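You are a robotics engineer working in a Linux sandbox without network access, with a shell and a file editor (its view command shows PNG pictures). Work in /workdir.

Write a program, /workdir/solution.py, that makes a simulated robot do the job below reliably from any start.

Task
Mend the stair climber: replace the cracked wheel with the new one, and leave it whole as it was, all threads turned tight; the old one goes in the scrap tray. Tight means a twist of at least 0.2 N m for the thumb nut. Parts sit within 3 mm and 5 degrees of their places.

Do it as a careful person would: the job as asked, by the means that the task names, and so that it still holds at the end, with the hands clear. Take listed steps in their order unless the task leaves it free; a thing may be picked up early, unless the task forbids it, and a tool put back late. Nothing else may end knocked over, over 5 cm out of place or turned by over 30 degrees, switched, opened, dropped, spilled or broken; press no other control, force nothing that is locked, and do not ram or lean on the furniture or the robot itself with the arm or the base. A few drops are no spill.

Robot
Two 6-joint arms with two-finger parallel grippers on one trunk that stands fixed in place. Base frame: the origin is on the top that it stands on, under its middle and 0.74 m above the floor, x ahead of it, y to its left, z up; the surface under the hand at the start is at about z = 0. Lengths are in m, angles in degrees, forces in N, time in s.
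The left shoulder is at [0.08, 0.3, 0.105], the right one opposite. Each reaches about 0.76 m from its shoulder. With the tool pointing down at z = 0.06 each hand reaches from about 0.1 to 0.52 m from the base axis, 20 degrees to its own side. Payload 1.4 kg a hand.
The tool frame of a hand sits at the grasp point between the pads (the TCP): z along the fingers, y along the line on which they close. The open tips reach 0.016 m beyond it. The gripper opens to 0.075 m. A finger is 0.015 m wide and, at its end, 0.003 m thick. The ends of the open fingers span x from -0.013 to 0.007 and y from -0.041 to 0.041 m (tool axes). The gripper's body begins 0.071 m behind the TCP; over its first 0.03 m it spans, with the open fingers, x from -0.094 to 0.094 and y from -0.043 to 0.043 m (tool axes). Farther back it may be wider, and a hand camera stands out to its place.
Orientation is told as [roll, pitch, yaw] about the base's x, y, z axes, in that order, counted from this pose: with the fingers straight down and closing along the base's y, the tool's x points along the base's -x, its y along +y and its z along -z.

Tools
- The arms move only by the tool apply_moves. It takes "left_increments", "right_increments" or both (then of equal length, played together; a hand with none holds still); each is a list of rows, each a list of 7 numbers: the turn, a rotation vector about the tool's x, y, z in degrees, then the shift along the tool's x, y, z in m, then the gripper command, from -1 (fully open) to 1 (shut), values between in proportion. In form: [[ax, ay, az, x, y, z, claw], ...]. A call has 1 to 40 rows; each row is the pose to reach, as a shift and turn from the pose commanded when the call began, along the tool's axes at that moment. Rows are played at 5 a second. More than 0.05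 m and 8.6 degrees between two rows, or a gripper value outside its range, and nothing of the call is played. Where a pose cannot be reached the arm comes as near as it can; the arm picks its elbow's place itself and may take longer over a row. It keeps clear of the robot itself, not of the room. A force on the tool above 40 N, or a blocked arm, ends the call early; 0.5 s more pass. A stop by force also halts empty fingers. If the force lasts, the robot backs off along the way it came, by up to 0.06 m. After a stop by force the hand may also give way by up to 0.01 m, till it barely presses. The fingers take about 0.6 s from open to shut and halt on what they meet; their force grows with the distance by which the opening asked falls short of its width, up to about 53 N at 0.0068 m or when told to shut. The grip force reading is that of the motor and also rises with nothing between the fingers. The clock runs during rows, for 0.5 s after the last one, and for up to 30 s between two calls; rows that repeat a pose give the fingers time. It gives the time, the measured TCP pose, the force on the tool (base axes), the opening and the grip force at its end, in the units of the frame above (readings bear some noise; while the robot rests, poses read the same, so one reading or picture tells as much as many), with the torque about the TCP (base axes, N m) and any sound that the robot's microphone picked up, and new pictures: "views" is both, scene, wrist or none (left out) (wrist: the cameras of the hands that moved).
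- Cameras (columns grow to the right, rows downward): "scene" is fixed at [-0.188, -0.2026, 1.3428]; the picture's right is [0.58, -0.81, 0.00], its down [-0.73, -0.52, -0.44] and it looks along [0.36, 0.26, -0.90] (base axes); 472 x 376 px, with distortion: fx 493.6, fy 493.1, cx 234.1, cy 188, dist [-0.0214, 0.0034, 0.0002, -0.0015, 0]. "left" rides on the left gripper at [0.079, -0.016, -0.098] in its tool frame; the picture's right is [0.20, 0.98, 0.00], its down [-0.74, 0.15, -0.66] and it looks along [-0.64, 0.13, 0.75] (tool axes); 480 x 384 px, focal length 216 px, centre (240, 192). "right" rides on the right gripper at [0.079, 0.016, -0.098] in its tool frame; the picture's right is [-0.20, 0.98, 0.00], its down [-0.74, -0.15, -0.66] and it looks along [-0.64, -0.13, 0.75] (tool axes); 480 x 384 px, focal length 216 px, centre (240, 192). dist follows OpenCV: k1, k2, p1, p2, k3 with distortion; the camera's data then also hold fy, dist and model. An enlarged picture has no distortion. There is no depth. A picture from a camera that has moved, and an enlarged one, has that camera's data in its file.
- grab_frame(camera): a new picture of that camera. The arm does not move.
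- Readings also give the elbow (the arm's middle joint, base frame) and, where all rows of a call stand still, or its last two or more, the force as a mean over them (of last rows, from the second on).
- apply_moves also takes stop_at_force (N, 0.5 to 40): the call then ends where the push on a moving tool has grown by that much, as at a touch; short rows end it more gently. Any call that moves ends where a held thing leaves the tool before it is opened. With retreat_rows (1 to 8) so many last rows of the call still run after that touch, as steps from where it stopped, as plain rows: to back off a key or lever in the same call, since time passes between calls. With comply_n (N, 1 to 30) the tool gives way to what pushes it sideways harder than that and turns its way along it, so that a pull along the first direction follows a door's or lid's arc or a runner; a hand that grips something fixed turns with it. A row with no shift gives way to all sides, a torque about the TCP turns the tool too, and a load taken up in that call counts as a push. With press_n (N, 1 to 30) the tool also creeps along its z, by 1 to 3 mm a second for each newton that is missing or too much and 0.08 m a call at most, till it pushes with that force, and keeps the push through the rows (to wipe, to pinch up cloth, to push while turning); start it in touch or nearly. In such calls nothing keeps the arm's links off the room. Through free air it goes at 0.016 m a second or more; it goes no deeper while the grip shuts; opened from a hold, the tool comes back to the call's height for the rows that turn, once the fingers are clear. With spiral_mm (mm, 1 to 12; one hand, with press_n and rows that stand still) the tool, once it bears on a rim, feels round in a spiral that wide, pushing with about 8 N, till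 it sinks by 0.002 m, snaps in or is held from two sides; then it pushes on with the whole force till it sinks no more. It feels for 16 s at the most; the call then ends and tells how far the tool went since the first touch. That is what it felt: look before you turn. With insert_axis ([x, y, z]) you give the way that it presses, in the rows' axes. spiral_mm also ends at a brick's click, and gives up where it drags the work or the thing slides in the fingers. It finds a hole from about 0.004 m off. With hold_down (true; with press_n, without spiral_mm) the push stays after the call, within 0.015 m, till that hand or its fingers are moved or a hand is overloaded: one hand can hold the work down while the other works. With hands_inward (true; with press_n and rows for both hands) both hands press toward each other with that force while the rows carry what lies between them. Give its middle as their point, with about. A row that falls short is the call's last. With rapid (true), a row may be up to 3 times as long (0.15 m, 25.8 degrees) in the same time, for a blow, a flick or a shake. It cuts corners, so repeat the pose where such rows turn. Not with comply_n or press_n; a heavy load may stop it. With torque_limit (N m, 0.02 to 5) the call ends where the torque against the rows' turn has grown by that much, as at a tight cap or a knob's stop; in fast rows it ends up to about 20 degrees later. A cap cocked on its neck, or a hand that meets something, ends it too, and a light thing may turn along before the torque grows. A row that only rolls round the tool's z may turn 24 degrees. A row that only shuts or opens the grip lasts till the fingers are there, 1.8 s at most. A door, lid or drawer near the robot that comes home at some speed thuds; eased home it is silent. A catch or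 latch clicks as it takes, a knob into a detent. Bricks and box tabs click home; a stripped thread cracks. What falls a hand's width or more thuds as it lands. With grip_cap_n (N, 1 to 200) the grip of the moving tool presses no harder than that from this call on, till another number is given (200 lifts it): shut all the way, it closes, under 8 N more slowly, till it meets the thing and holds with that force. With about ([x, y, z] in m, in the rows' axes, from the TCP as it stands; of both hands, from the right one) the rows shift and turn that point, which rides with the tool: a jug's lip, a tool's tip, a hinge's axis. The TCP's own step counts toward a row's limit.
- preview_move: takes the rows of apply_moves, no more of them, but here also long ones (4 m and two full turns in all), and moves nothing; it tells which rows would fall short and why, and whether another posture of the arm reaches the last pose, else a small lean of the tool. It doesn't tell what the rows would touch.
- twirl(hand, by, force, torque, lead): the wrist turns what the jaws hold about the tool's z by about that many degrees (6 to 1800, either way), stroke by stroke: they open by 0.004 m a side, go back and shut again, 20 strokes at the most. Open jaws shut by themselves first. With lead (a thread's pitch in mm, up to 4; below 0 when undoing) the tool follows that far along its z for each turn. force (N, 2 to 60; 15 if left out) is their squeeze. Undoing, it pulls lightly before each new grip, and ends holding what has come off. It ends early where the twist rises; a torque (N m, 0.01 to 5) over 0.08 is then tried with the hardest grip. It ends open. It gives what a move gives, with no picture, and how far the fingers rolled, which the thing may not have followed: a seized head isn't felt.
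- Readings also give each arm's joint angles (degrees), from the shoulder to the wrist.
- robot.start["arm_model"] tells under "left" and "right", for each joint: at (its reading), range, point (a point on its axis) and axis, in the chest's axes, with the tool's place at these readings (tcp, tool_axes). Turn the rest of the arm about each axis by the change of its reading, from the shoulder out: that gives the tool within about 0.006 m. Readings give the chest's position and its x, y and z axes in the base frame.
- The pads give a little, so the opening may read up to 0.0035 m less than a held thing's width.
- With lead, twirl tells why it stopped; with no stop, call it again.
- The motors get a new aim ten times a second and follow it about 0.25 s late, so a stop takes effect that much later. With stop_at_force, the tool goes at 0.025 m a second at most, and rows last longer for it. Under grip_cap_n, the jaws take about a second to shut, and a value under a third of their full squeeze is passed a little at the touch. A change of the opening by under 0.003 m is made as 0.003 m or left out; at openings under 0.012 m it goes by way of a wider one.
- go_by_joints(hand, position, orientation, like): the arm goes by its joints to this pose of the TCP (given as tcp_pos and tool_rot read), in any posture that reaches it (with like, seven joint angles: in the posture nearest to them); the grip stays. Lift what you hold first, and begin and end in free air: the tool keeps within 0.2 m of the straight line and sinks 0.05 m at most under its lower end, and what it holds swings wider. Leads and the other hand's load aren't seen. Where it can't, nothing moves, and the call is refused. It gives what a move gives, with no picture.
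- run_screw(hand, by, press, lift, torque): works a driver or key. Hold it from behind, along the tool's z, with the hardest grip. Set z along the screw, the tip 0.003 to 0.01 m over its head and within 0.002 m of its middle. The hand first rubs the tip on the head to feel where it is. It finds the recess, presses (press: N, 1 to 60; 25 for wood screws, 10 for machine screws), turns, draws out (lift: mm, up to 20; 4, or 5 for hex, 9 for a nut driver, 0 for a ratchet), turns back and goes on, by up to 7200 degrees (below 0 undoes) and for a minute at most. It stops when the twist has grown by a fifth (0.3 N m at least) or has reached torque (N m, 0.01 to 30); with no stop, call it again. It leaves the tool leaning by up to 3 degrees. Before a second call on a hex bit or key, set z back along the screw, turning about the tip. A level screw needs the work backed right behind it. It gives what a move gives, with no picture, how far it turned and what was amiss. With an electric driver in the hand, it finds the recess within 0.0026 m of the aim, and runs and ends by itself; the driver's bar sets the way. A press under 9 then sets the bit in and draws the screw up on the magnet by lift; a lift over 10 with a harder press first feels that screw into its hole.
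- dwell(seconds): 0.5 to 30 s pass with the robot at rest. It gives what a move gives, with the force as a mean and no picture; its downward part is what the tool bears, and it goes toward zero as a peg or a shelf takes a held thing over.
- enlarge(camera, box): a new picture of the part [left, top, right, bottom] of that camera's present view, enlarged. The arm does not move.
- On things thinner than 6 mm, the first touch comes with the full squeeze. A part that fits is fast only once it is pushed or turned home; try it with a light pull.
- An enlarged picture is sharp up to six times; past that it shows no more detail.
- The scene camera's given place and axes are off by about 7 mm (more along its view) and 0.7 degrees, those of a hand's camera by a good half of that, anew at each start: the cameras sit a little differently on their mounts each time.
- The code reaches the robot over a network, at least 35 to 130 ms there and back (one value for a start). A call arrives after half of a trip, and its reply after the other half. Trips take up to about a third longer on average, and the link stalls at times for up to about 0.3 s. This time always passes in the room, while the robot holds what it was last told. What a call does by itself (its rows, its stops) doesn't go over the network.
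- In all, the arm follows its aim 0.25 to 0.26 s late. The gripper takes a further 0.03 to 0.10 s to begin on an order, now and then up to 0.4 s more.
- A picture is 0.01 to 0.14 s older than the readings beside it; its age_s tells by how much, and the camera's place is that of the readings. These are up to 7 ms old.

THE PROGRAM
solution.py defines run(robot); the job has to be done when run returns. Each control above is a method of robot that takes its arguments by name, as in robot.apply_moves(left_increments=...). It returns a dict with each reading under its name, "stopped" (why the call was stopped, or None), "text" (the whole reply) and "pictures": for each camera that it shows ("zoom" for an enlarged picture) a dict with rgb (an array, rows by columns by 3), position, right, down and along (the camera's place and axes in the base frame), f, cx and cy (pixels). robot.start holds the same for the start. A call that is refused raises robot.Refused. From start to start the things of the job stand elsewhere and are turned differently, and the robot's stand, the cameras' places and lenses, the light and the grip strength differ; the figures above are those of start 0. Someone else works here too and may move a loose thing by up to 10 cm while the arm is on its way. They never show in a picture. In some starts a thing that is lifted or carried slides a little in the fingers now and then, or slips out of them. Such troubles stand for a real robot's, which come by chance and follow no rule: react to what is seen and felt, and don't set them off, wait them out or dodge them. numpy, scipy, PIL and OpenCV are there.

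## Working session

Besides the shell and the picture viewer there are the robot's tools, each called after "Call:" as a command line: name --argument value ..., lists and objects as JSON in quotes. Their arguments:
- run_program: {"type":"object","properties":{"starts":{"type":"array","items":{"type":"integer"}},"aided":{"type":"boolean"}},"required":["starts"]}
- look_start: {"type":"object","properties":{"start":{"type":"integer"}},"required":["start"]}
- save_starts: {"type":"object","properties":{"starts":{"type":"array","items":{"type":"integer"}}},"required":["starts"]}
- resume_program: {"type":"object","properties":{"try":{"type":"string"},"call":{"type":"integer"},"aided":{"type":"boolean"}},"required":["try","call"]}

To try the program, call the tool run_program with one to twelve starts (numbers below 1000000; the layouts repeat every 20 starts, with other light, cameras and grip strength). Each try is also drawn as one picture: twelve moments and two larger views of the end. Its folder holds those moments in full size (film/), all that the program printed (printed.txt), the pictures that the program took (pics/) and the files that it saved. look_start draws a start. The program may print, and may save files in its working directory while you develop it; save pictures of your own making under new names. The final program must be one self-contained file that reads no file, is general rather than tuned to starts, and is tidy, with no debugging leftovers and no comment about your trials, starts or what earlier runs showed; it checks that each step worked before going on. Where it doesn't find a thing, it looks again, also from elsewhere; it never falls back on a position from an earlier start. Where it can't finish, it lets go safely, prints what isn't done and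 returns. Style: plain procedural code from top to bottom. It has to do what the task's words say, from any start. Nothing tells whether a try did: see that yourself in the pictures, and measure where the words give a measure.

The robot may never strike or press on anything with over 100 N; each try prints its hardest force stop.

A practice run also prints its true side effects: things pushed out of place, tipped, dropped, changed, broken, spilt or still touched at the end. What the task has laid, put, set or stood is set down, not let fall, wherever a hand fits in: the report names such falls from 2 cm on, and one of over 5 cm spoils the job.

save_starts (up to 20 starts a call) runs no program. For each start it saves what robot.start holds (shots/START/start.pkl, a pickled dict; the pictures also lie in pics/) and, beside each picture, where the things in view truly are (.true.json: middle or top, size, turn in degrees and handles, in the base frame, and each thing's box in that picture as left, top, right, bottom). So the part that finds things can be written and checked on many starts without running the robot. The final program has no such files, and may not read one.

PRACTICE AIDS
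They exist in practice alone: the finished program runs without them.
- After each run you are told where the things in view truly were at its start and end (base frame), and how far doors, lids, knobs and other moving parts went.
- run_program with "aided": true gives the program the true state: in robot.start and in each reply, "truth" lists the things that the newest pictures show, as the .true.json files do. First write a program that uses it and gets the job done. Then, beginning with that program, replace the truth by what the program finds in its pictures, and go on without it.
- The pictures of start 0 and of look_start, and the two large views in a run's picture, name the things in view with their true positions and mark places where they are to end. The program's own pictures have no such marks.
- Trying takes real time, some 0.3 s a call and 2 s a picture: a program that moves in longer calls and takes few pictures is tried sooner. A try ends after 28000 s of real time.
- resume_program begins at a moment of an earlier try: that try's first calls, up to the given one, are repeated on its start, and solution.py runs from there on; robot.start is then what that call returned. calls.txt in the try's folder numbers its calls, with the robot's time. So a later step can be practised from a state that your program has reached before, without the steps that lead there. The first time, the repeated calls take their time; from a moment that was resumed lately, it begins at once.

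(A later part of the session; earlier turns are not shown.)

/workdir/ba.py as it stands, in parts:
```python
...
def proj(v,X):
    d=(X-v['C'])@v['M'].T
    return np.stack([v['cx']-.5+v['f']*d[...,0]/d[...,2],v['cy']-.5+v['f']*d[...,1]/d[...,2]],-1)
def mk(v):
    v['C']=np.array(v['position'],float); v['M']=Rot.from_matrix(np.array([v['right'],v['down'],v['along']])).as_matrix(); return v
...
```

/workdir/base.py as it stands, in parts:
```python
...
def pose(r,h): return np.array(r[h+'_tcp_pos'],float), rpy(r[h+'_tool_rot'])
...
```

View /workdir/tmp/m.png

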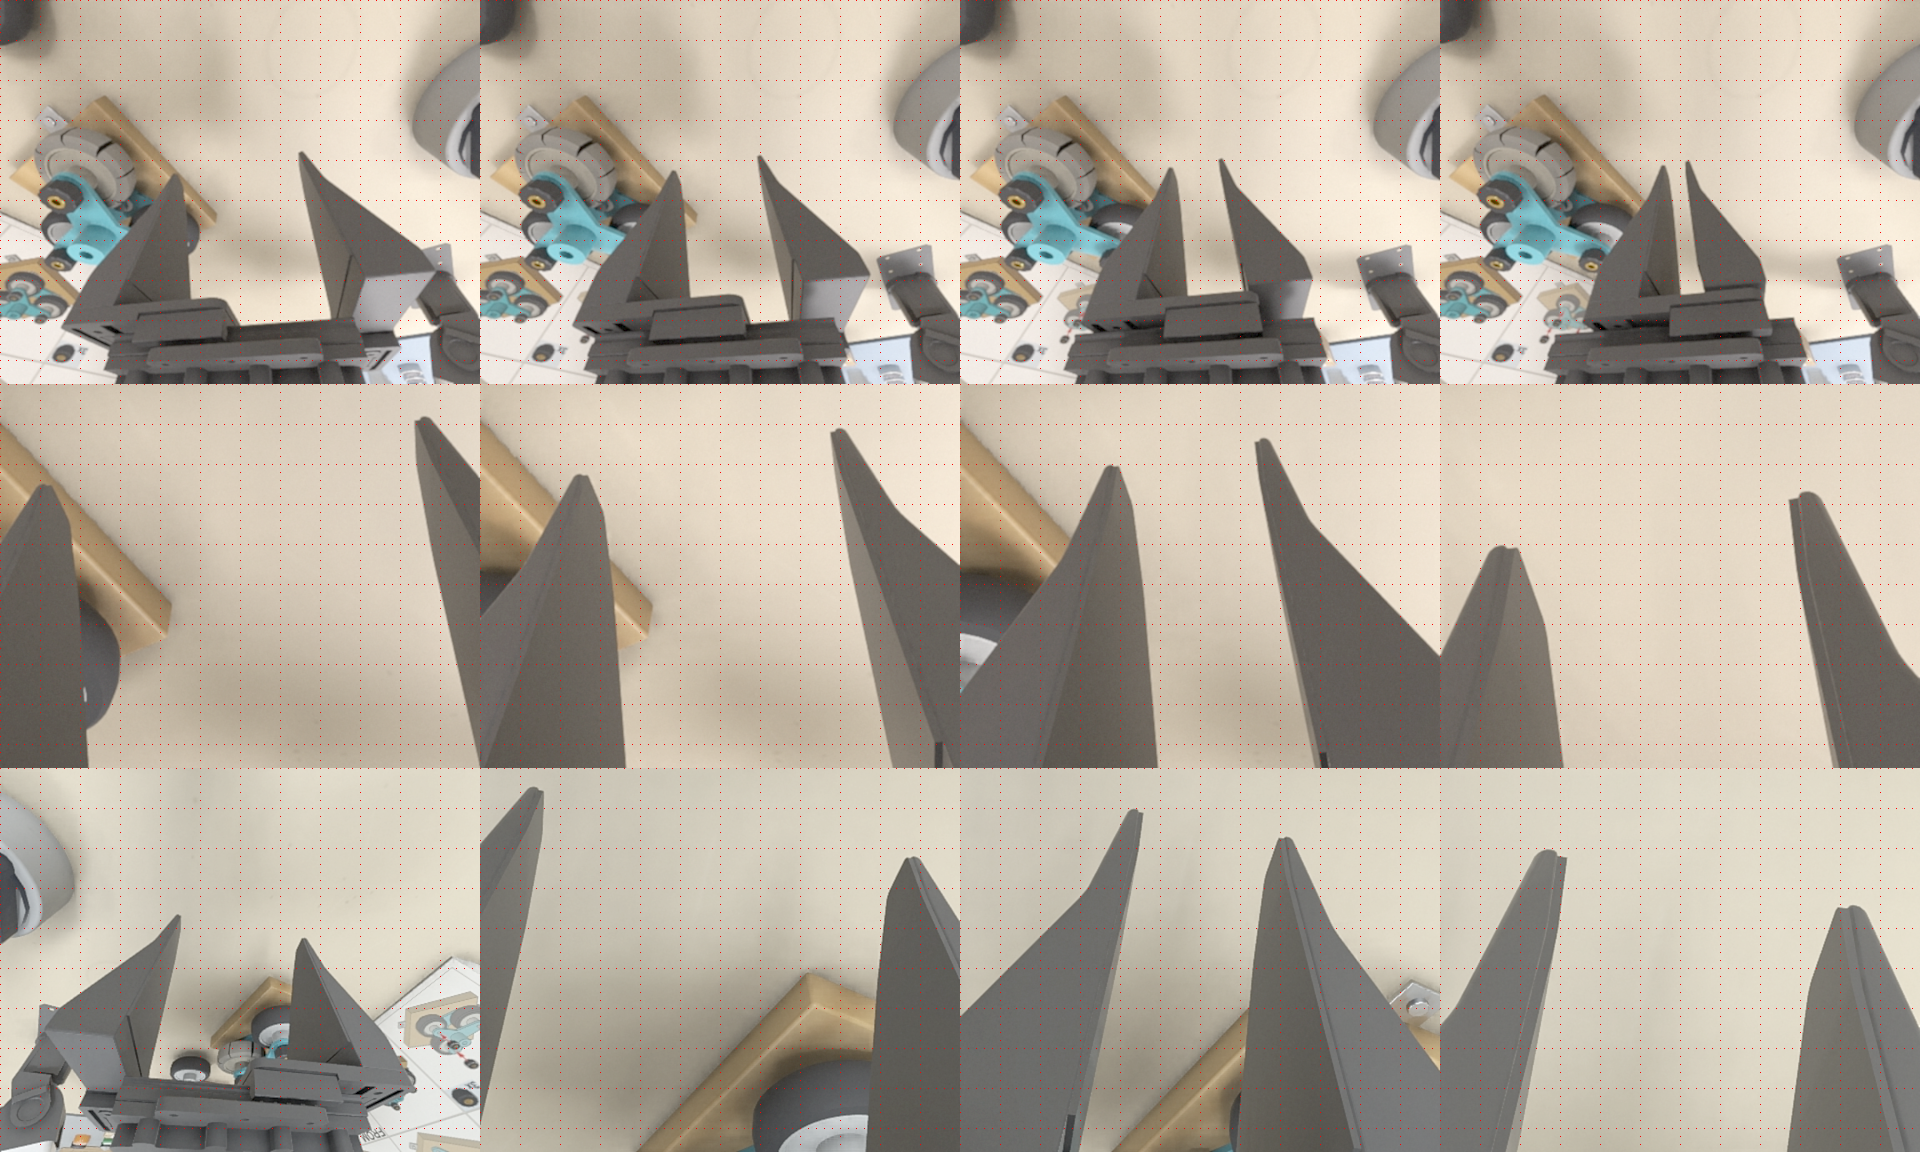

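```bash
cd /workdir; cat > t.py <<'E'
from ba import *
from base import pose
L=pickle.load(open('runs/010_start4/log.pkl','rb'))
V=[]
for n,kw,r,p in L:
    if 'right_width' in r: last=r
    for c,v in p.items():
        h=kw['camera']; v=mk(dict(v)); P,R=pose(last,h)
        v['C']=R.T@(v['C']-P); v['M']=v['M']@R; v['w']=last[h+'_width']; V.append(v)
for v in V[::4]: print(v['C']*1000,(v['M']*100).ravel())
def ray(v,u): return v['M'].T@np.array([(u[0]-v['cx'])/v['f'],(u[1]-v['cy'])/v['f'],1])
def onp(v,u,ax,val): d=ray(v,u); return (v['C']+d*(val-v['C'][ax])/d[ax])
off={}
for h,v,a,b in (('right',V[6],(77,165),(349,115)),('left',V[15],(127,89),(398,140))):
    f=lambda x: np.r_[proj(v,x+[0,-v['w']/2,0])+.5-a,proj(v,x+[0,v['w']/2,0])+.5-b]
    s=least_squares(f,[0,0,0.01]); print(h,s.x*1000,s.fun); off[h]=s.x-[0.006,0,0.016]
for i,v in enumerate(V): v['C']=v['C']-off['right' if i<9 else 'left']
# silhouettes
for i in (0,3,5,6,12,14,15):
    v=V[i]; g=cv2.GaussianBlur(v['rgb'].mean(2),(0,0),.7); m=(g<(105 if i<9 else 125)).astype(np.uint8)
    cs,_=cv2.findContours(m,cv2.RETR_EXTERNAL,cv2.CHAIN_APPROX_NONE)
    print('view',i,v['w'],v['f'])
    for c in cs:
        if cv2.contourArea(c)<3000: continue
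        for u in cv2.approxPolyDP(c,1.3,True)[:,0]:
            if not(2<u[0]<477 and 2<u[1]<381): continue
            a=onp(v,u+.5,0,0.006); s=np.sign(a[1]); b=onp(v,u+.5,1,s*v['w']/2)
            if (s>0)==(i<9) or i in(14,15) : print('  ',u,s,'front: dy,z',np.array([abs(a[1])-v['w']/2,a[2]])*1000,' pad: x,z',b[[0,2]]*1000)
E
python3 t.py
```

```text
[ 79.06  15.42 -98.49] [-20.46  97.89   0.17 -73.9  -15.33 -65.6  -64.19 -13.55  75.47]
[ 79.12  15.56 -98.51] [-20.45  97.89   0.15 -73.95 -15.34 -65.54 -64.14 -13.52  75.52]
[ 79.21  15.68 -98.35] [-20.4   97.9    0.23 -73.89 -15.24 -65.64 -64.22 -13.56  75.44]
[ 79.03 -16.16 -97.62] [ 20.11  97.96   0.07 -73.75  15.19 -65.81 -64.48  13.18  75.29]
[ 79.38 -16.29 -97.51] [ 20.23  97.93  -0.06 -73.76  15.2  -65.8  -64.43  13.35  75.3 ]
right [ 9.15 -2.19 10.78] [-0.19 -1.11  0.19  1.08]
left [10.04  0.49 13.59] [-0.27  1.5   0.27 -1.55]
view 0 0.075 216.4
   [361 373] 1.0 front: dy,z [ -5.39 -82.84]  pad: x,z [-20.   -78.96]
   [362 368] 1.0 front: dy,z [ -4.81 -81.94]  pad: x,z [-16.27 -78.33]
   [353 360] 1.0 front: dy,z [ -6.25 -80.35]  pad: x,z [-26.01 -74.44]
   [355 358] 1.0 front: dy,z [ -5.64 -79.98]  pad: x,z [-21.68 -74.72]
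   [372 354] 1.0 front: dy,z [ -1.45 -79.36]  pad: x,z [  0.5  -78.26]
   [367 353] 1.0 front: dy,z [ -2.5  -79.11]  pad: x,z [ -4.06 -77.08]
   [370 351] 1.0 front: dy,z [ -1.65 -78.75]  pad: x,z [ -0.32 -77.43]
   [380 352] 1.0 front: dy,z [  0.53 -79.04]  pad: x,z [  7.8  -79.41]
   [379 350] 1.0 front: dy,z [  0.48 -78.64]  pad: x,z [  7.65 -78.98]
   [367 351] 1.0 front: dy,z [ -2.34 -78.72]  pad: x,z [ -3.3  -76.78]
   [366 348] 1.0 front: dy,z [ -2.31 -78.1 ]  pad: x,z [ -3.2 -76.1]
   [398 346] 1.0 front: dy,z [  5.12 -78.04]  pad: x,z [ 20.31 -81.15]
   [397 340] 1.0 front: dy,z [  5.52 -76.8 ]  pad: x,z [ 21.18 -80.38]
   [400 338] 1.0 front: dy,z [  6.41 -76.42]  pad: x,z [ 23.03 -80.53]
   [428 334] 1.0 front: dy,z [ 13.08 -75.93]  pad: x,z [ 33.73 -82.81]
   [430 336] 1.0 front: dy,z [ 13.26 -76.37]  pad: x,z [ 33.97 -83.13]
   [432 370] 1.0 front: dy,z [  9.8  -82.78]  pad: x,z [ 29.07 -86.25]
   [435 378] 1.0 front: dy,z [  9.57 -84.16]  pad: x,z [ 28.7  -87.12]
   [442 378] 1.0 front: dy,z [ 10.94 -84.2 ]  pad: x,z [ 30.8  -87.42]
   [455 285] 1.0 front: dy,z [ 26.5  -64.89]  pad: x,z [ 45.94 -81.1 ]
   [451 273] 1.0 front: dy,z [ 27.76 -61.49]  pad: x,z [ 46.73 -80.  ]
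   [441 265] 1.0 front: dy,z [ 26.82 -58.85]  pad: x,z [ 46.14 -78.61]
   [438 265] 1.0 front: dy,z [ 26.07 -58.76]  pad: x,z [ 45.65 -78.33]
   [435 260] 1.0 front: dy,z [ 26.27 -57.11]  pad: x,z [ 45.78 -77.69]
   [427 256] 1.0 front: dy,z [ 24.97 -55.56]  pad: x,z [ 44.91 -76.55]
   [422 250] 1.0 front: dy,z [ 24.82 -53.37]  pad: x,z [ 44.81 -75.52]
   [325 179] 1.0 front: dy,z [  6.85 -11.71]  pad: x,z [ 23.9 -32.6]
   [302 152] 1.0 front: dy,z [ 1.75 14.79]  pad: x,z [11.64  6.07]
   [299 153] 1.0 front: dy,z [-0.04 14.3 ]  pad: x,z [ 5.86 14.51]
   [301 177] 1.0 front: dy,z [-3.45 -7.38]  pad: x,z [-8.68 10.65]
   [317 254] 1.0 front: dy,z [ -7.03 -50.67]  pad: x,z [-32.24 -27.37]
   [329 300] 1.0 front: dy,z [ -7.63 -66.09]  pad: x,z [-37.46 -49.2 ]
   [331 318] 1.0 front: dy,z [ -8.52 -70.86]  pad: x,z [-46.36 -54.08]
   [328 320] 1.0 front: dy,z [ -9.46 -71.31]  pad: x,z [-57.36 -51.4 ]
   [241 326] 1.0 front: dy,z [-34.1  -71.27]  pad: x,z [ 173.87 -124.1 ]
   [465  47] 1.0 front: dy,z [170.92 137.7 ]  pad: x,z [ 68.63 -69.19]
   [455  57] 1.0 front: dy,z [149.26 117.43]  pad: x,z [ 67.69 -68.49]
   [442  65] 1.0 front: dy,z [131.69 105.29]  pad: x,z [ 66.74 -67.21]
   [428  79] 1.0 front: dy,z [107.92  82.72]  pad: x,z [ 65.03 -65.88]
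   [414 101] 1.0 front: dy,z [80.94 51.45]  pad: x,z [ 62.12 -64.72]
   [412 108] 1.0 front: dy,z [74.79 42.47]  pad: x,z [ 61.23 -64.75]
   [412 130] 1.0 front: dy,z [61.   17.49]  pad: x,z [ 58.72 -66.03]
   [414 136] 1.0 front: dy,z [58.61 11.41]  pad: x,z [ 58.2  -66.74]
   [421 145] 1.0 front: dy,z [56.83  2.53]  pad: x,z [ 57.79 -68.43]
   [444 161] 1.0 front: dy,z [ 57.68 -12.1 ]  pad: x,z [ 57.99 -72.46]
   [444 144] 1.0 front: dy,z [65.62  0.26]  pad: x,z [ 59.65 -71.52]
   [449 129] 1.0 front: dy,z [75.68 12.28]  pad: x,z [ 61.36 -71.3 ]
   [459 112] 1.0 front: dy,z [90.65 27.4 ]  pad: x,z [ 63.33 -71.56]
   [473  94] 1.0 front: dy,z [110.76  45.61]  pad: x,z [ 65.27 -72.13]
   [472  92] 1.0 front: dy,z [112.29  48.49]  pad: x,z [ 65.39 -71.94]
   [476  86] 1.0 front: dy,z [119.75  55.7 ]  pad: x,z [ 65.96 -72.05]
   [468  84] 1.0 front: dy,z [118.89  60.92]  pad: x,z [ 65.89 -71.17]
   [467  86] 1.0 front: dy,z [116.41  58.24]  pad: x,z [ 65.71 -71.16]
   [464  85] 1.0 front: dy,z [116.32  60.6 ]  pad: x,z [ 65.7 -70.8]
   [463  83] 1.0 front: dy,z [118.06  63.96]  pad: x,z [ 65.83 -70.6 ]
   [465  80] 1.0 front: dy,z [122.14  68.07]  pad: x,z [ 66.12 -70.67]
   [466  82] 1.0 front: dy,z [120.3   64.59]  pad: x,z [ 65.99 -70.87]
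   [466  79] 1.0 front: dy,z [123.66  69.36]  pad: x,z [ 66.23 -70.73]
   [462  72] 1.0 front: dy,z [130.54  82.84]  pad: x,z [ 66.67 -69.98]
   [465  68] 1.0 front: dy,z [136.94  89.2 ]  pad: x,z [ 67.05 -70.13]
   [462  70] 1.0 front: dy,z [133.11  86.56]  pad: x,z [ 66.83 -69.89]
   [459  68] 1.0 front: dy,z [134.59  91.61]  pad: x,z [ 66.91 -69.46]
   [465  66] 1.0 front: dy,z [139.69  93.11]  pad: x,z [ 67.2  -70.04]
   [476  54] 1.0 front: dy,z [162.3  113.95]  pad: x,z [ 68.28 -70.65]
view 3 0.0501 649.2
   [357  45] 1.0 front: dy,z [ 1.18 16.69]  pad: x,z [15.63  1.58]
   [351  49] 1.0 front: dy,z [-0.12 15.65]  pad: x,z [ 4.88 17.4 ]
   [368 167] 1.0 front: dy,z [ -1.8  -18.23]  pad: x,z [-16.43   5.77]
   [419 129] 1.0 front: dy,z [  7.43 -11.13]  pad: x,z [ 41.03 -52.17]
   [367  50] 1.0 front: dy,z [ 2.78 14.34]  pad: x,z [ 25.09 -14.97]
   [362  45] 1.0 front: dy,z [ 2.11 16.39]  pad: x,z [21.51 -7.88]
view 5 0.0279 649.2
   [295  58] 1.0 front: dy,z [ 0.17 15.78]  pad: x,z [ 2.78 20.8 ]
   [301 107] 1.0 front: dy,z [ 0.22 -0.33]  pad: x,z [1.69 5.4 ]
   [350 138] 1.0 front: dy,z [  7.59 -10.84]  pad: x,z [ 146.04 -175.84]
   [308  56] 1.0 front: dy,z [ 2.74 15.68]  pad: x,z [-173.77  295.64]
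   [303  54] 1.0 front: dy,z [ 1.82 16.71]  pad: x,z [-58.43 117.99]
   [298  58] 1.0 front: dy,z [ 0.75 15.59]  pad: x,z [-11.21  42.38]
view 6 0.0279 1298.5
   [361 109] 1.0 front: dy,z [ 1.28 16.79]  pad: x,z [-29.48  72.61]
   [358 114] 1.0 front: dy,z [ 0.92 15.99]  pad: x,z [-16.51  51.14]
   [349 116] 1.0 front: dy,z [ 0.03 15.92]  pad: x,z [ 5.53 16.66]
   [356 181] 1.0 front: dy,z [-0.02  4.88]  pad: x,z [6.29 4.47]
   [465 280] 1.0 front: dy,z [  7.89 -11.37]  pad: x,z [ 140.91 -169.32]
   [454 264] 1.0 front: dy,z [ 7.27 -9.13]  pad: x,z [ 152.56 -185.41]
   [381 117] 1.0 front: dy,z [ 3.1  14.75]  pad: x,z [-305.23  495.28]
   [373 109] 1.0 front: dy,z [ 2.44 16.41]  pad: x,z [-120.19  214.24]
view 12 0.0501 649.2
   [ 70 343] -1.0 front: dy,z [ -2.33 -52.55]  pad: x,z [-20.47 -36.19]
   [ 72 341] -1.0 front: dy,z [ -2.5  -52.26]  pad: x,z [-23.3  -34.03]
   [ 76 346] -1.0 front: dy,z [ -3.08 -52.85]  pad: x,z [-33.91 -28.36]
   [ 80 345] -1.0 front: dy,z [ -3.5  -52.67]  pad: x,z [-43.39 -22.22]
   [ 83 347] -1.0 front: dy,z [ -3.89 -52.88]  pad: x,z [-53.52 -16.38]
   [ 84 350] -1.0 front: dy,z [ -4.07 -53.26]  pad: x,z [-58.93 -13.78]
   [ 81 351] -1.0 front: dy,z [ -3.76 -53.43]  pad: x,z [-49.88 -19.59]
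   [ 87 352] -1.0 front: dy,z [ -4.45 -53.47]  pad: x,z [-71.93  -6.33]
   [ 87 355] -1.0 front: dy,z [ -4.52 -53.85]  pad: x,z [-74.49  -5.62]
   [ 91 356] -1.0 front: dy,z [ -4.99 -53.92]  pad: x,z [-95.14   6.59]
   [ 93 361] -1.0 front: dy,z [ -5.32 -54.53]  pad: x,z [-113.49   15.91]
   [ 98 364] -1.0 front: dy,z [ -5.94 -54.84]  pad: x,z [-161.22   42.99]
   [107 365] -1.0 front: dy,z [ -6.97 -54.84]  pad: x,z [-331.49  142.6 ]
   [109 367] -1.0 front: dy,z [ -7.23 -55.06]  pad: x,z [-423.23  194.65]
   [112 367] -1.0 front: dy,z [ -7.57 -55.02]  pad: x,z [-626.27  313.19]
   [112 364] -1.0 front: dy,z [ -7.51 -54.65]  pad: x,z [-582.03  291.01]
   [120 366] -1.0 front: dy,z [ -8.45 -54.79]  pad: x,z [10145.89 -5994.3 ]
   [121 369] -1.0 front: dy,z [ -8.62 -55.15]  pad: x,z [ 2679.73 -1607.26]
   [125 369] -1.0 front: dy,z [ -9.07 -55.1 ]  pad: x,z [ 934.52 -594.84]
   [132 376] -1.0 front: dy,z [ -9.97 -55.87]  pad: x,z [ 442.51 -304.7 ]
   [146 379] -1.0 front: dy,z [-11.6  -56.06]  pad: x,z [ 255.96 -197.87]
   [251 215] -1.0 front: dy,z [-24.27 -27.78]  pad: x,z [ 111.48 -130.86]
   [250 211] -1.0 front: dy,z [-24.13 -26.98]  pad: x,z [ 111.82 -131.61]
   [244 213] -1.0 front: dy,z [-23.2  -27.57]  pad: x,z [ 114.12 -133.56]
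   [239 211] -1.0 front: dy,z [-22.44 -27.31]  pad: x,z [ 116.26 -135.81]
   [237 214] -1.0 front: dy,z [-22.13 -27.99]  pad: x,z [ 117.17 -136.29]
   [235 212] -1.0 front: dy,z [-21.83 -27.63]  pad: x,z [ 118.13 -137.45]
   [226 213] -1.0 front: dy,z [-20.46 -28.1 ]  pad: x,z [ 123.01 -141.89]
   [224 211] -1.0 front: dy,z [-20.15 -27.75]  pad: x,z [ 124.27 -143.37]
   [223 213] -1.0 front: dy,z [-20.01 -28.19]  pad: x,z [ 124.88 -143.65]
   [219 212] -1.0 front: dy,z [-19.4 -28.1]  pad: x,z [ 127.62 -146.38]
   [215 215] -1.0 front: dy,z [-18.82 -28.83]  pad: x,z [ 130.56 -148.66]
   [213 214] -1.0 front: dy,z [-18.52 -28.68]  pad: x,z [ 132.23 -150.39]
   [209 218] -1.0 front: dy,z [-17.95 -29.6 ]  pad: x,z [ 135.62 -152.85]
   [207 216] -1.0 front: dy,z [-17.64 -29.26]  pad: x,z [ 137.66 -155.1 ]
   [201 220] -1.0 front: dy,z [-16.79 -30.22]  pad: x,z [ 143.99 -160.19]
   [197 219] -1.0 front: dy,z [-16.2  -30.13]  pad: x,z [ 149.24 -165.22]
   [194 222] -1.0 front: dy,z [-15.79 -30.8 ]  pad: x,z [ 153.31 -168.3 ]
   [192 221] -1.0 front: dy,z [-15.49 -30.66]  pad: x,z [ 156.63 -171.56]
   [193 220] -1.0 front: dy,z [-15.63 -30.44]  pad: x,z [ 155.11 -170.41]
   [182 220] -1.0 front: dy,z [-14.04 -30.74]  pad: x,z [ 177.69 -191.15]
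   [170 224] -1.0 front: dy,z [-12.38 -31.83]  pad: x,z [ 220.32 -228.68]
   [165 222] -1.0 front: dy,z [-11.64 -31.58]  pad: x,z [ 253.44 -259.74]
   [163 224] -1.0 front: dy,z [-11.39 -32.02]  pad: x,z [ 268.22 -272.15]
   [158 223] -1.0 front: dy,z [-10.67 -31.96]  pad: x,z [ 329.33 -328.33]
   [156 226] -1.0 front: dy,z [-10.45 -32.58]  pad: x,z [ 357.21 -351.36]
   [155 224] -1.0 front: dy,z [-10.27 -32.23]  pad: x,z [ 383.81 -377.06]
   [148 228] -1.0 front: dy,z [ -9.38 -33.16]  pad: x,z [ 666.06 -626.72]
   [145 227] -1.0 front: dy,z [ -8.94 -33.05]  pad: x,z [ 1137.02 -1051.91]
   [146 225] -1.0 front: dy,z [ -9.04 -32.65]  pad: x,z [ 976.27 -912.31]
   [142 227] -1.0 front: dy,z [ -8.53 -33.13]  pad: x,z [ 4470.74 -4050.13]
   [139 226] -1.0 front: dy,z [ -8.09 -33.02]  pad: x,z [-1839.09  1629.96]
   [132 233] -1.0 front: dy,z [ -7.29 -34.48]  pad: x,z [-450.5  367.3]
   [130 228] -1.0 front: dy,z [ -6.91 -33.62]  pad: x,z [-313.97  252.  ]
   [128 230] -1.0 front: dy,z [ -6.68 -34.03]  pad: x,z [-262.99  204.45]
   [128 235] -1.0 front: dy,z [ -6.8  -34.94]  pad: x,z [-287.86  221.74]
   [125 233] -1.0 front: dy,z [ -6.35 -34.65]  pad: x,z [-207.89  153.07]
   [124 236] -1.0 front: dy,z [ -6.29 -35.21]  pad: x,z [-199.55  143.5 ]
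   [116 237] -1.0 front: dy,z [ -5.24 -35.58]  pad: x,z [-108.72   63.55]
   [115 239] -1.0 front: dy,z [ -5.16 -35.96]  pad: x,z [-104.07   58.55]
   [106 237] -1.0 front: dy,z [ -3.92 -35.82]  pad: x,z [-54.38  16.15]
   [105 242] -1.0 front: dy,z [ -3.92 -36.72]  pad: x,z [-54.51  14.57]
   [102 239] -1.0 front: dy,z [ -3.45 -36.27]  pad: x,z [-42.07   4.79]
   [ 97 238] -1.0 front: dy,z [ -2.76 -36.21]  pad: x,z [-27.87  -7.25]
   [ 96 242] -1.0 front: dy,z [ -2.75 -36.93]  pad: x,z [-27.59  -8.56]
   [ 93 242] -1.0 front: dy,z [ -2.36 -37.  ]  pad: x,z [-20.97 -14.25]
   [123  76] -1.0 front: dy,z [-1.09  2.17]  pad: x,z [-4.28 16.67]
   [127  35] -1.0 front: dy,z [ 0.01 16.03]  pad: x,z [ 6.06 15.93]
   [123  34] -1.0 front: dy,z [ 0.8  16.14]  pad: x,z [12.02  6.42]
   [121  31] -1.0 front: dy,z [ 1.33 17.1 ]  pad: x,z [15.41  1.79]
   [115  31] -1.0 front: dy,z [ 2.44 16.71]  pad: x,z [21.56 -8.53]
   [111  34] -1.0 front: dy,z [ 3.03 15.38]  pad: x,z [ 24.28 -13.92]
   [ 62 107] -1.0 front: dy,z [ 7.37 -9.38]  pad: x,z [ 38.26 -49.5 ]
view 14 0.0279 649.2
   [123 370] -1.0 front: dy,z [  2.2  -55.23]  pad: x,z [-265.87  102.01]
   [124 373] -1.0 front: dy,z [  2.04 -55.58]  pad: x,z [-189.11   56.24]
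   [130 373] -1.0 front: dy,z [  1.37 -55.5 ]  pad: x,z [-61.43 -16.78]
   [132 377] -1.0 front: dy,z [  1.08 -55.97]  pad: x,z [-38.16 -30.91]
   [142 378] -1.0 front: dy,z [ -0.06 -55.96]  pad: x,z [  7.56 -56.85]
   [468 286] 1.0 front: dy,z [ 17.91 -35.86]  pad: x,z [ 31.44 -57.71]
   [475 281] 1.0 front: dy,z [ 19.35 -34.72]  pad: x,z [ 32.69 -58.09]
   [467 253] 1.0 front: dy,z [ 19.61 -29.27]  pad: x,z [ 32.91 -54.96]
   [469 249] 1.0 front: dy,z [ 20.2  -28.36]  pad: x,z [ 33.4  -54.88]
   [468 244] 1.0 front: dy,z [ 20.33 -27.31]  pad: x,z [ 33.51 -54.35]
   [460 248] 1.0 front: dy,z [ 18.68 -28.42]  pad: x,z [ 32.12 -53.67]
   [452 247] 1.0 front: dy,z [ 17.34 -28.45]  pad: x,z [ 30.92 -52.53]
   [449 244] 1.0 front: dy,z [ 16.98 -27.9 ]  pad: x,z [ 30.59 -51.86]
   [449 238] 1.0 front: dy,z [ 17.32 -26.6 ]  pad: x,z [ 30.9  -51.33]
   [454 236] 1.0 front: dy,z [ 18.32 -25.99]  pad: x,z [ 31.81 -51.85]
   [460 230] 1.0 front: dy,z [ 19.76 -24.45]  pad: x,z [ 33.04 -52.15]
   [469 236] 1.0 front: dy,z [ 21.01 -25.51]  pad: x,z [ 34.06 -53.82]
   [468 229] 1.0 front: dy,z [ 21.28 -23.95]  pad: x,z [ 34.27 -53.12]
   [458 228] 1.0 front: dy,z [ 19.52 -24.06]  pad: x,z [ 32.84 -51.71]
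   [451 230] 1.0 front: dy,z [ 18.14 -24.75]  pad: x,z [ 31.65 -50.91]
   [448 229] 1.0 front: dy,z [ 17.66 -24.62]  pad: x,z [ 31.21 -50.39]
   [445 224] 1.0 front: dy,z [ 17.41 -23.58]  pad: x,z [ 30.99 -49.49]
   [433 235] 1.0 front: dy,z [ 14.67 -26.45]  pad: x,z [ 28.33 -48.67]
   [429 235] 1.0 front: dy,z [ 13.97 -26.57]  pad: x,z [ 27.59 -48.03]
   [431 231] 1.0 front: dy,z [ 14.53 -25.63]  pad: x,z [ 28.18 -47.97]
   [452 213] 1.0 front: dy,z [ 19.36 -20.76]  pad: x,z [ 32.7  -49.54]
   [475 222] 1.0 front: dy,z [ 23.05 -22.08]  pad: x,z [ 35.61 -53.43]
   [470 218] 1.0 front: dy,z [ 22.39 -21.31]  pad: x,z [ 35.12 -52.46]
   [452 211] 1.0 front: dy,z [ 19.49 -20.28]  pad: x,z [ 32.81 -49.36]
   [445 213] 1.0 front: dy,z [ 18.06 -21.01]  pad: x,z [ 31.58 -48.49]
   [434 221] 1.0 front: dy,z [ 15.6  -23.27]  pad: x,z [ 29.26 -47.5 ]
   [428 223] 1.0 front: dy,z [ 14.41 -23.93]  pad: x,z [ 28.06 -46.7 ]
   [425 228] 1.0 front: dy,z [ 13.62 -25.15]  pad: x,z [ 27.23 -46.68]
   [419 222] 1.0 front: dy,z [ 12.87 -24.  ]  pad: x,z [ 26.4  -45.03]
   [372 159] 1.0 front: dy,z [  7.21 -10.09]  pad: x,z [ 19.14 -26.29]
   [332  72] 1.0 front: dy,z [ 2.8  15.66]  pad: x,z [11.77  6.4 ]
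   [328  69] 1.0 front: dy,z [ 2.04 16.52]  pad: x,z [10.31  9.56]
   [318  71] 1.0 front: dy,z [-0.22 15.11]  pad: x,z [ 5.51 15.9 ]
   [304 111] 1.0 front: dy,z [-4.26  0.69]  pad: x,z [-5.15 16.16]
   [292 199] 1.0 front: dy,z [ -8.04 -23.04]  pad: x,z [-18.52   2.58]
   [290 227] 1.0 front: dy,z [ -8.73 -29.09]  pad: x,z [-21.45  -2.82]
   [287 238] 1.0 front: dy,z [ -9.32 -31.38]  pad: x,z [-24.13  -3.54]
   [283 237] 1.0 front: dy,z [ -9.92 -31.29]  pad: x,z [-27.    -0.76]
   [267 246] 1.0 front: dy,z [-12.4  -33.46]  pad: x,z [-40.86   8.43]
   [259 246] 1.0 front: dy,z [-13.59 -33.66]  pad: x,z [-48.89  15.24]
   [253 252] -1.0 front: dy,z [-13.41 -34.94]  pad: x,z [ 63.21 -84.84]
   [250 245] -1.0 front: dy,z [-12.99 -33.71]  pad: x,z [ 62.89 -84.36]
   [247 252] -1.0 front: dy,z [-12.54 -35.09]  pad: x,z [ 62.54 -84.29]
   [236 239] -1.0 front: dy,z [-10.95 -32.94]  pad: x,z [ 61.09 -82.59]
   [234 241] -1.0 front: dy,z [-10.66 -33.37]  pad: x,z [ 60.79 -82.41]
   [229 238] -1.0 front: dy,z [ -9.92 -32.93]  pad: x,z [ 59.97 -81.58]
   [227 232] -1.0 front: dy,z [ -9.62 -31.84]  pad: x,z [ 59.59 -81.  ]
   [225 235] -1.0 front: dy,z [ -9.33 -32.47]  pad: x,z [ 59.23 -80.81]
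   [224 231] -1.0 front: dy,z [ -9.17 -31.73]  pad: x,z [ 59.02 -80.45]
   [221 233] -1.0 front: dy,z [ -8.74 -32.19]  pad: x,z [ 58.42 -80.01]
   [218 231] -1.0 front: dy,z [ -8.3  -31.89]  pad: x,z [ 57.75 -79.32]
   [219 227] -1.0 front: dy,z [ -8.42 -31.09]  pad: x,z [ 57.95 -79.3 ]
   [216 226] -1.0 front: dy,z [ -7.98 -30.97]  pad: x,z [ 57.24 -78.62]
   [214 218] -1.0 front: dy,z [ -7.64 -29.45]  pad: x,z [ 56.66 -77.67]
   [205 218] -1.0 front: dy,z [ -6.31 -29.7 ]  pad: x,z [ 53.97 -75.19]
   [203 220] -1.0 front: dy,z [ -6.03 -30.16]  pad: x,z [ 53.31 -74.71]
   [201 215] -1.0 front: dy,z [ -5.69 -29.22]  pad: x,z [ 52.44 -73.58]
   [192 215] -1.0 front: dy,z [ -4.37 -29.47]  pad: x,z [ 48.27 -69.7 ]
   [190 213] -1.0 front: dy,z [ -4.06 -29.13]  pad: x,z [ 47.03 -68.38]
   [177 217] -1.0 front: dy,z [ -2.22 -30.29]  pad: x,z [ 36.75 -59.18]
   [172 221] -1.0 front: dy,z [ -1.57 -31.2 ]  pad: x,z [ 30.94 -54.31]
   [167 220] -1.0 front: dy,z [ -0.84 -31.14]  pad: x,z [ 22.06 -46.03]
   [163 222] -1.0 front: dy,z [ -0.31 -31.63]  pad: x,z [ 12.87 -37.95]
   [161 219] -1.0 front: dy,z [  0.03 -31.11]  pad: x,z [  5.27 -30.43]
   [158 220] -1.0 front: dy,z [  0.43 -31.38]  pad: x,z [ -6.88 -19.48]
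   [154 218] -1.0 front: dy,z [  1.04 -31.11]  pad: x,z [-35.35   7.26]
   [156 198] -1.0 front: dy,z [  1.14 -27.08]  pad: x,z [-42.46  20.71]
   [178  83] -1.0 front: dy,z [0.02 2.82]  pad: x,z [5.47 3.57]
   [182  45] -1.0 front: dy,z [ 0.16 15.86]  pad: x,z [ 1.64 22.87]
   [176  41] -1.0 front: dy,z [ 1.44 16.93]  pad: x,z [-69.03 138.8 ]
   [171  41] -1.0 front: dy,z [ 2.41 16.61]  pad: x,z [-469.65  786.88]
   [166  46] -1.0 front: dy,z [ 3.23 14.48]  pad: x,z [ 487.08 -749.73]
   [125 123] -1.0 front: dy,z [  7.85 -10.95]  pad: x,z [ 112.52 -140.91]
view 15 0.0279 1298.5
   [397 140] 1.0 front: dy,z [-0.12 15.59]  pad: x,z [ 5.73 16.03]
   [368 224] 1.0 front: dy,z [-4.33  0.44]  pad: x,z [-5.35 16.16]
   [424 143] 1.0 front: dy,z [ 2.77 15.92]  pad: x,z [11.72  6.72]
   [413 137] 1.0 front: dy,z [ 1.68 16.69]  pad: x,z [ 9.59 10.87]
   [407 140] 1.0 front: dy,z [ 0.97 15.92]  pad: x,z [ 8.11 12.52]
   [112  82] -1.0 front: dy,z [ 1.49 17.01]  pad: x,z [-75.22 149.  ]
   [103  82] -1.0 front: dy,z [ 2.37 16.71]  pad: x,z [-410.69  692.14]
   [93 91] -1.0 front: dy,z [ 3.2  14.76]  pad: x,z [ 511.72 -790.67]
   [ 18 235] -1.0 front: dy,z [ 7.44 -9.3 ]  pad: x,z [ 115.79 -145.87]
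   [107 209] -1.0 front: dy,z [ 0.38 -3.76]  pad: x,z [-5.11 10.95]
   [118 158] -1.0 front: dy,z [-0.02  4.19]  pad: x,z [6.5  3.48]
   [126  95] -1.0 front: dy,z [-0.04 15.08]  pad: x,z [ 6.93 13.61]
   [125  89] -1.0 front: dy,z [ 0.13 16.14]  pad: x,z [ 2.51 21.76]
   [117  88] -1.0 front: dy,z [ 0.93 16.07]  pad: x,z [-28.76  72.09]
```

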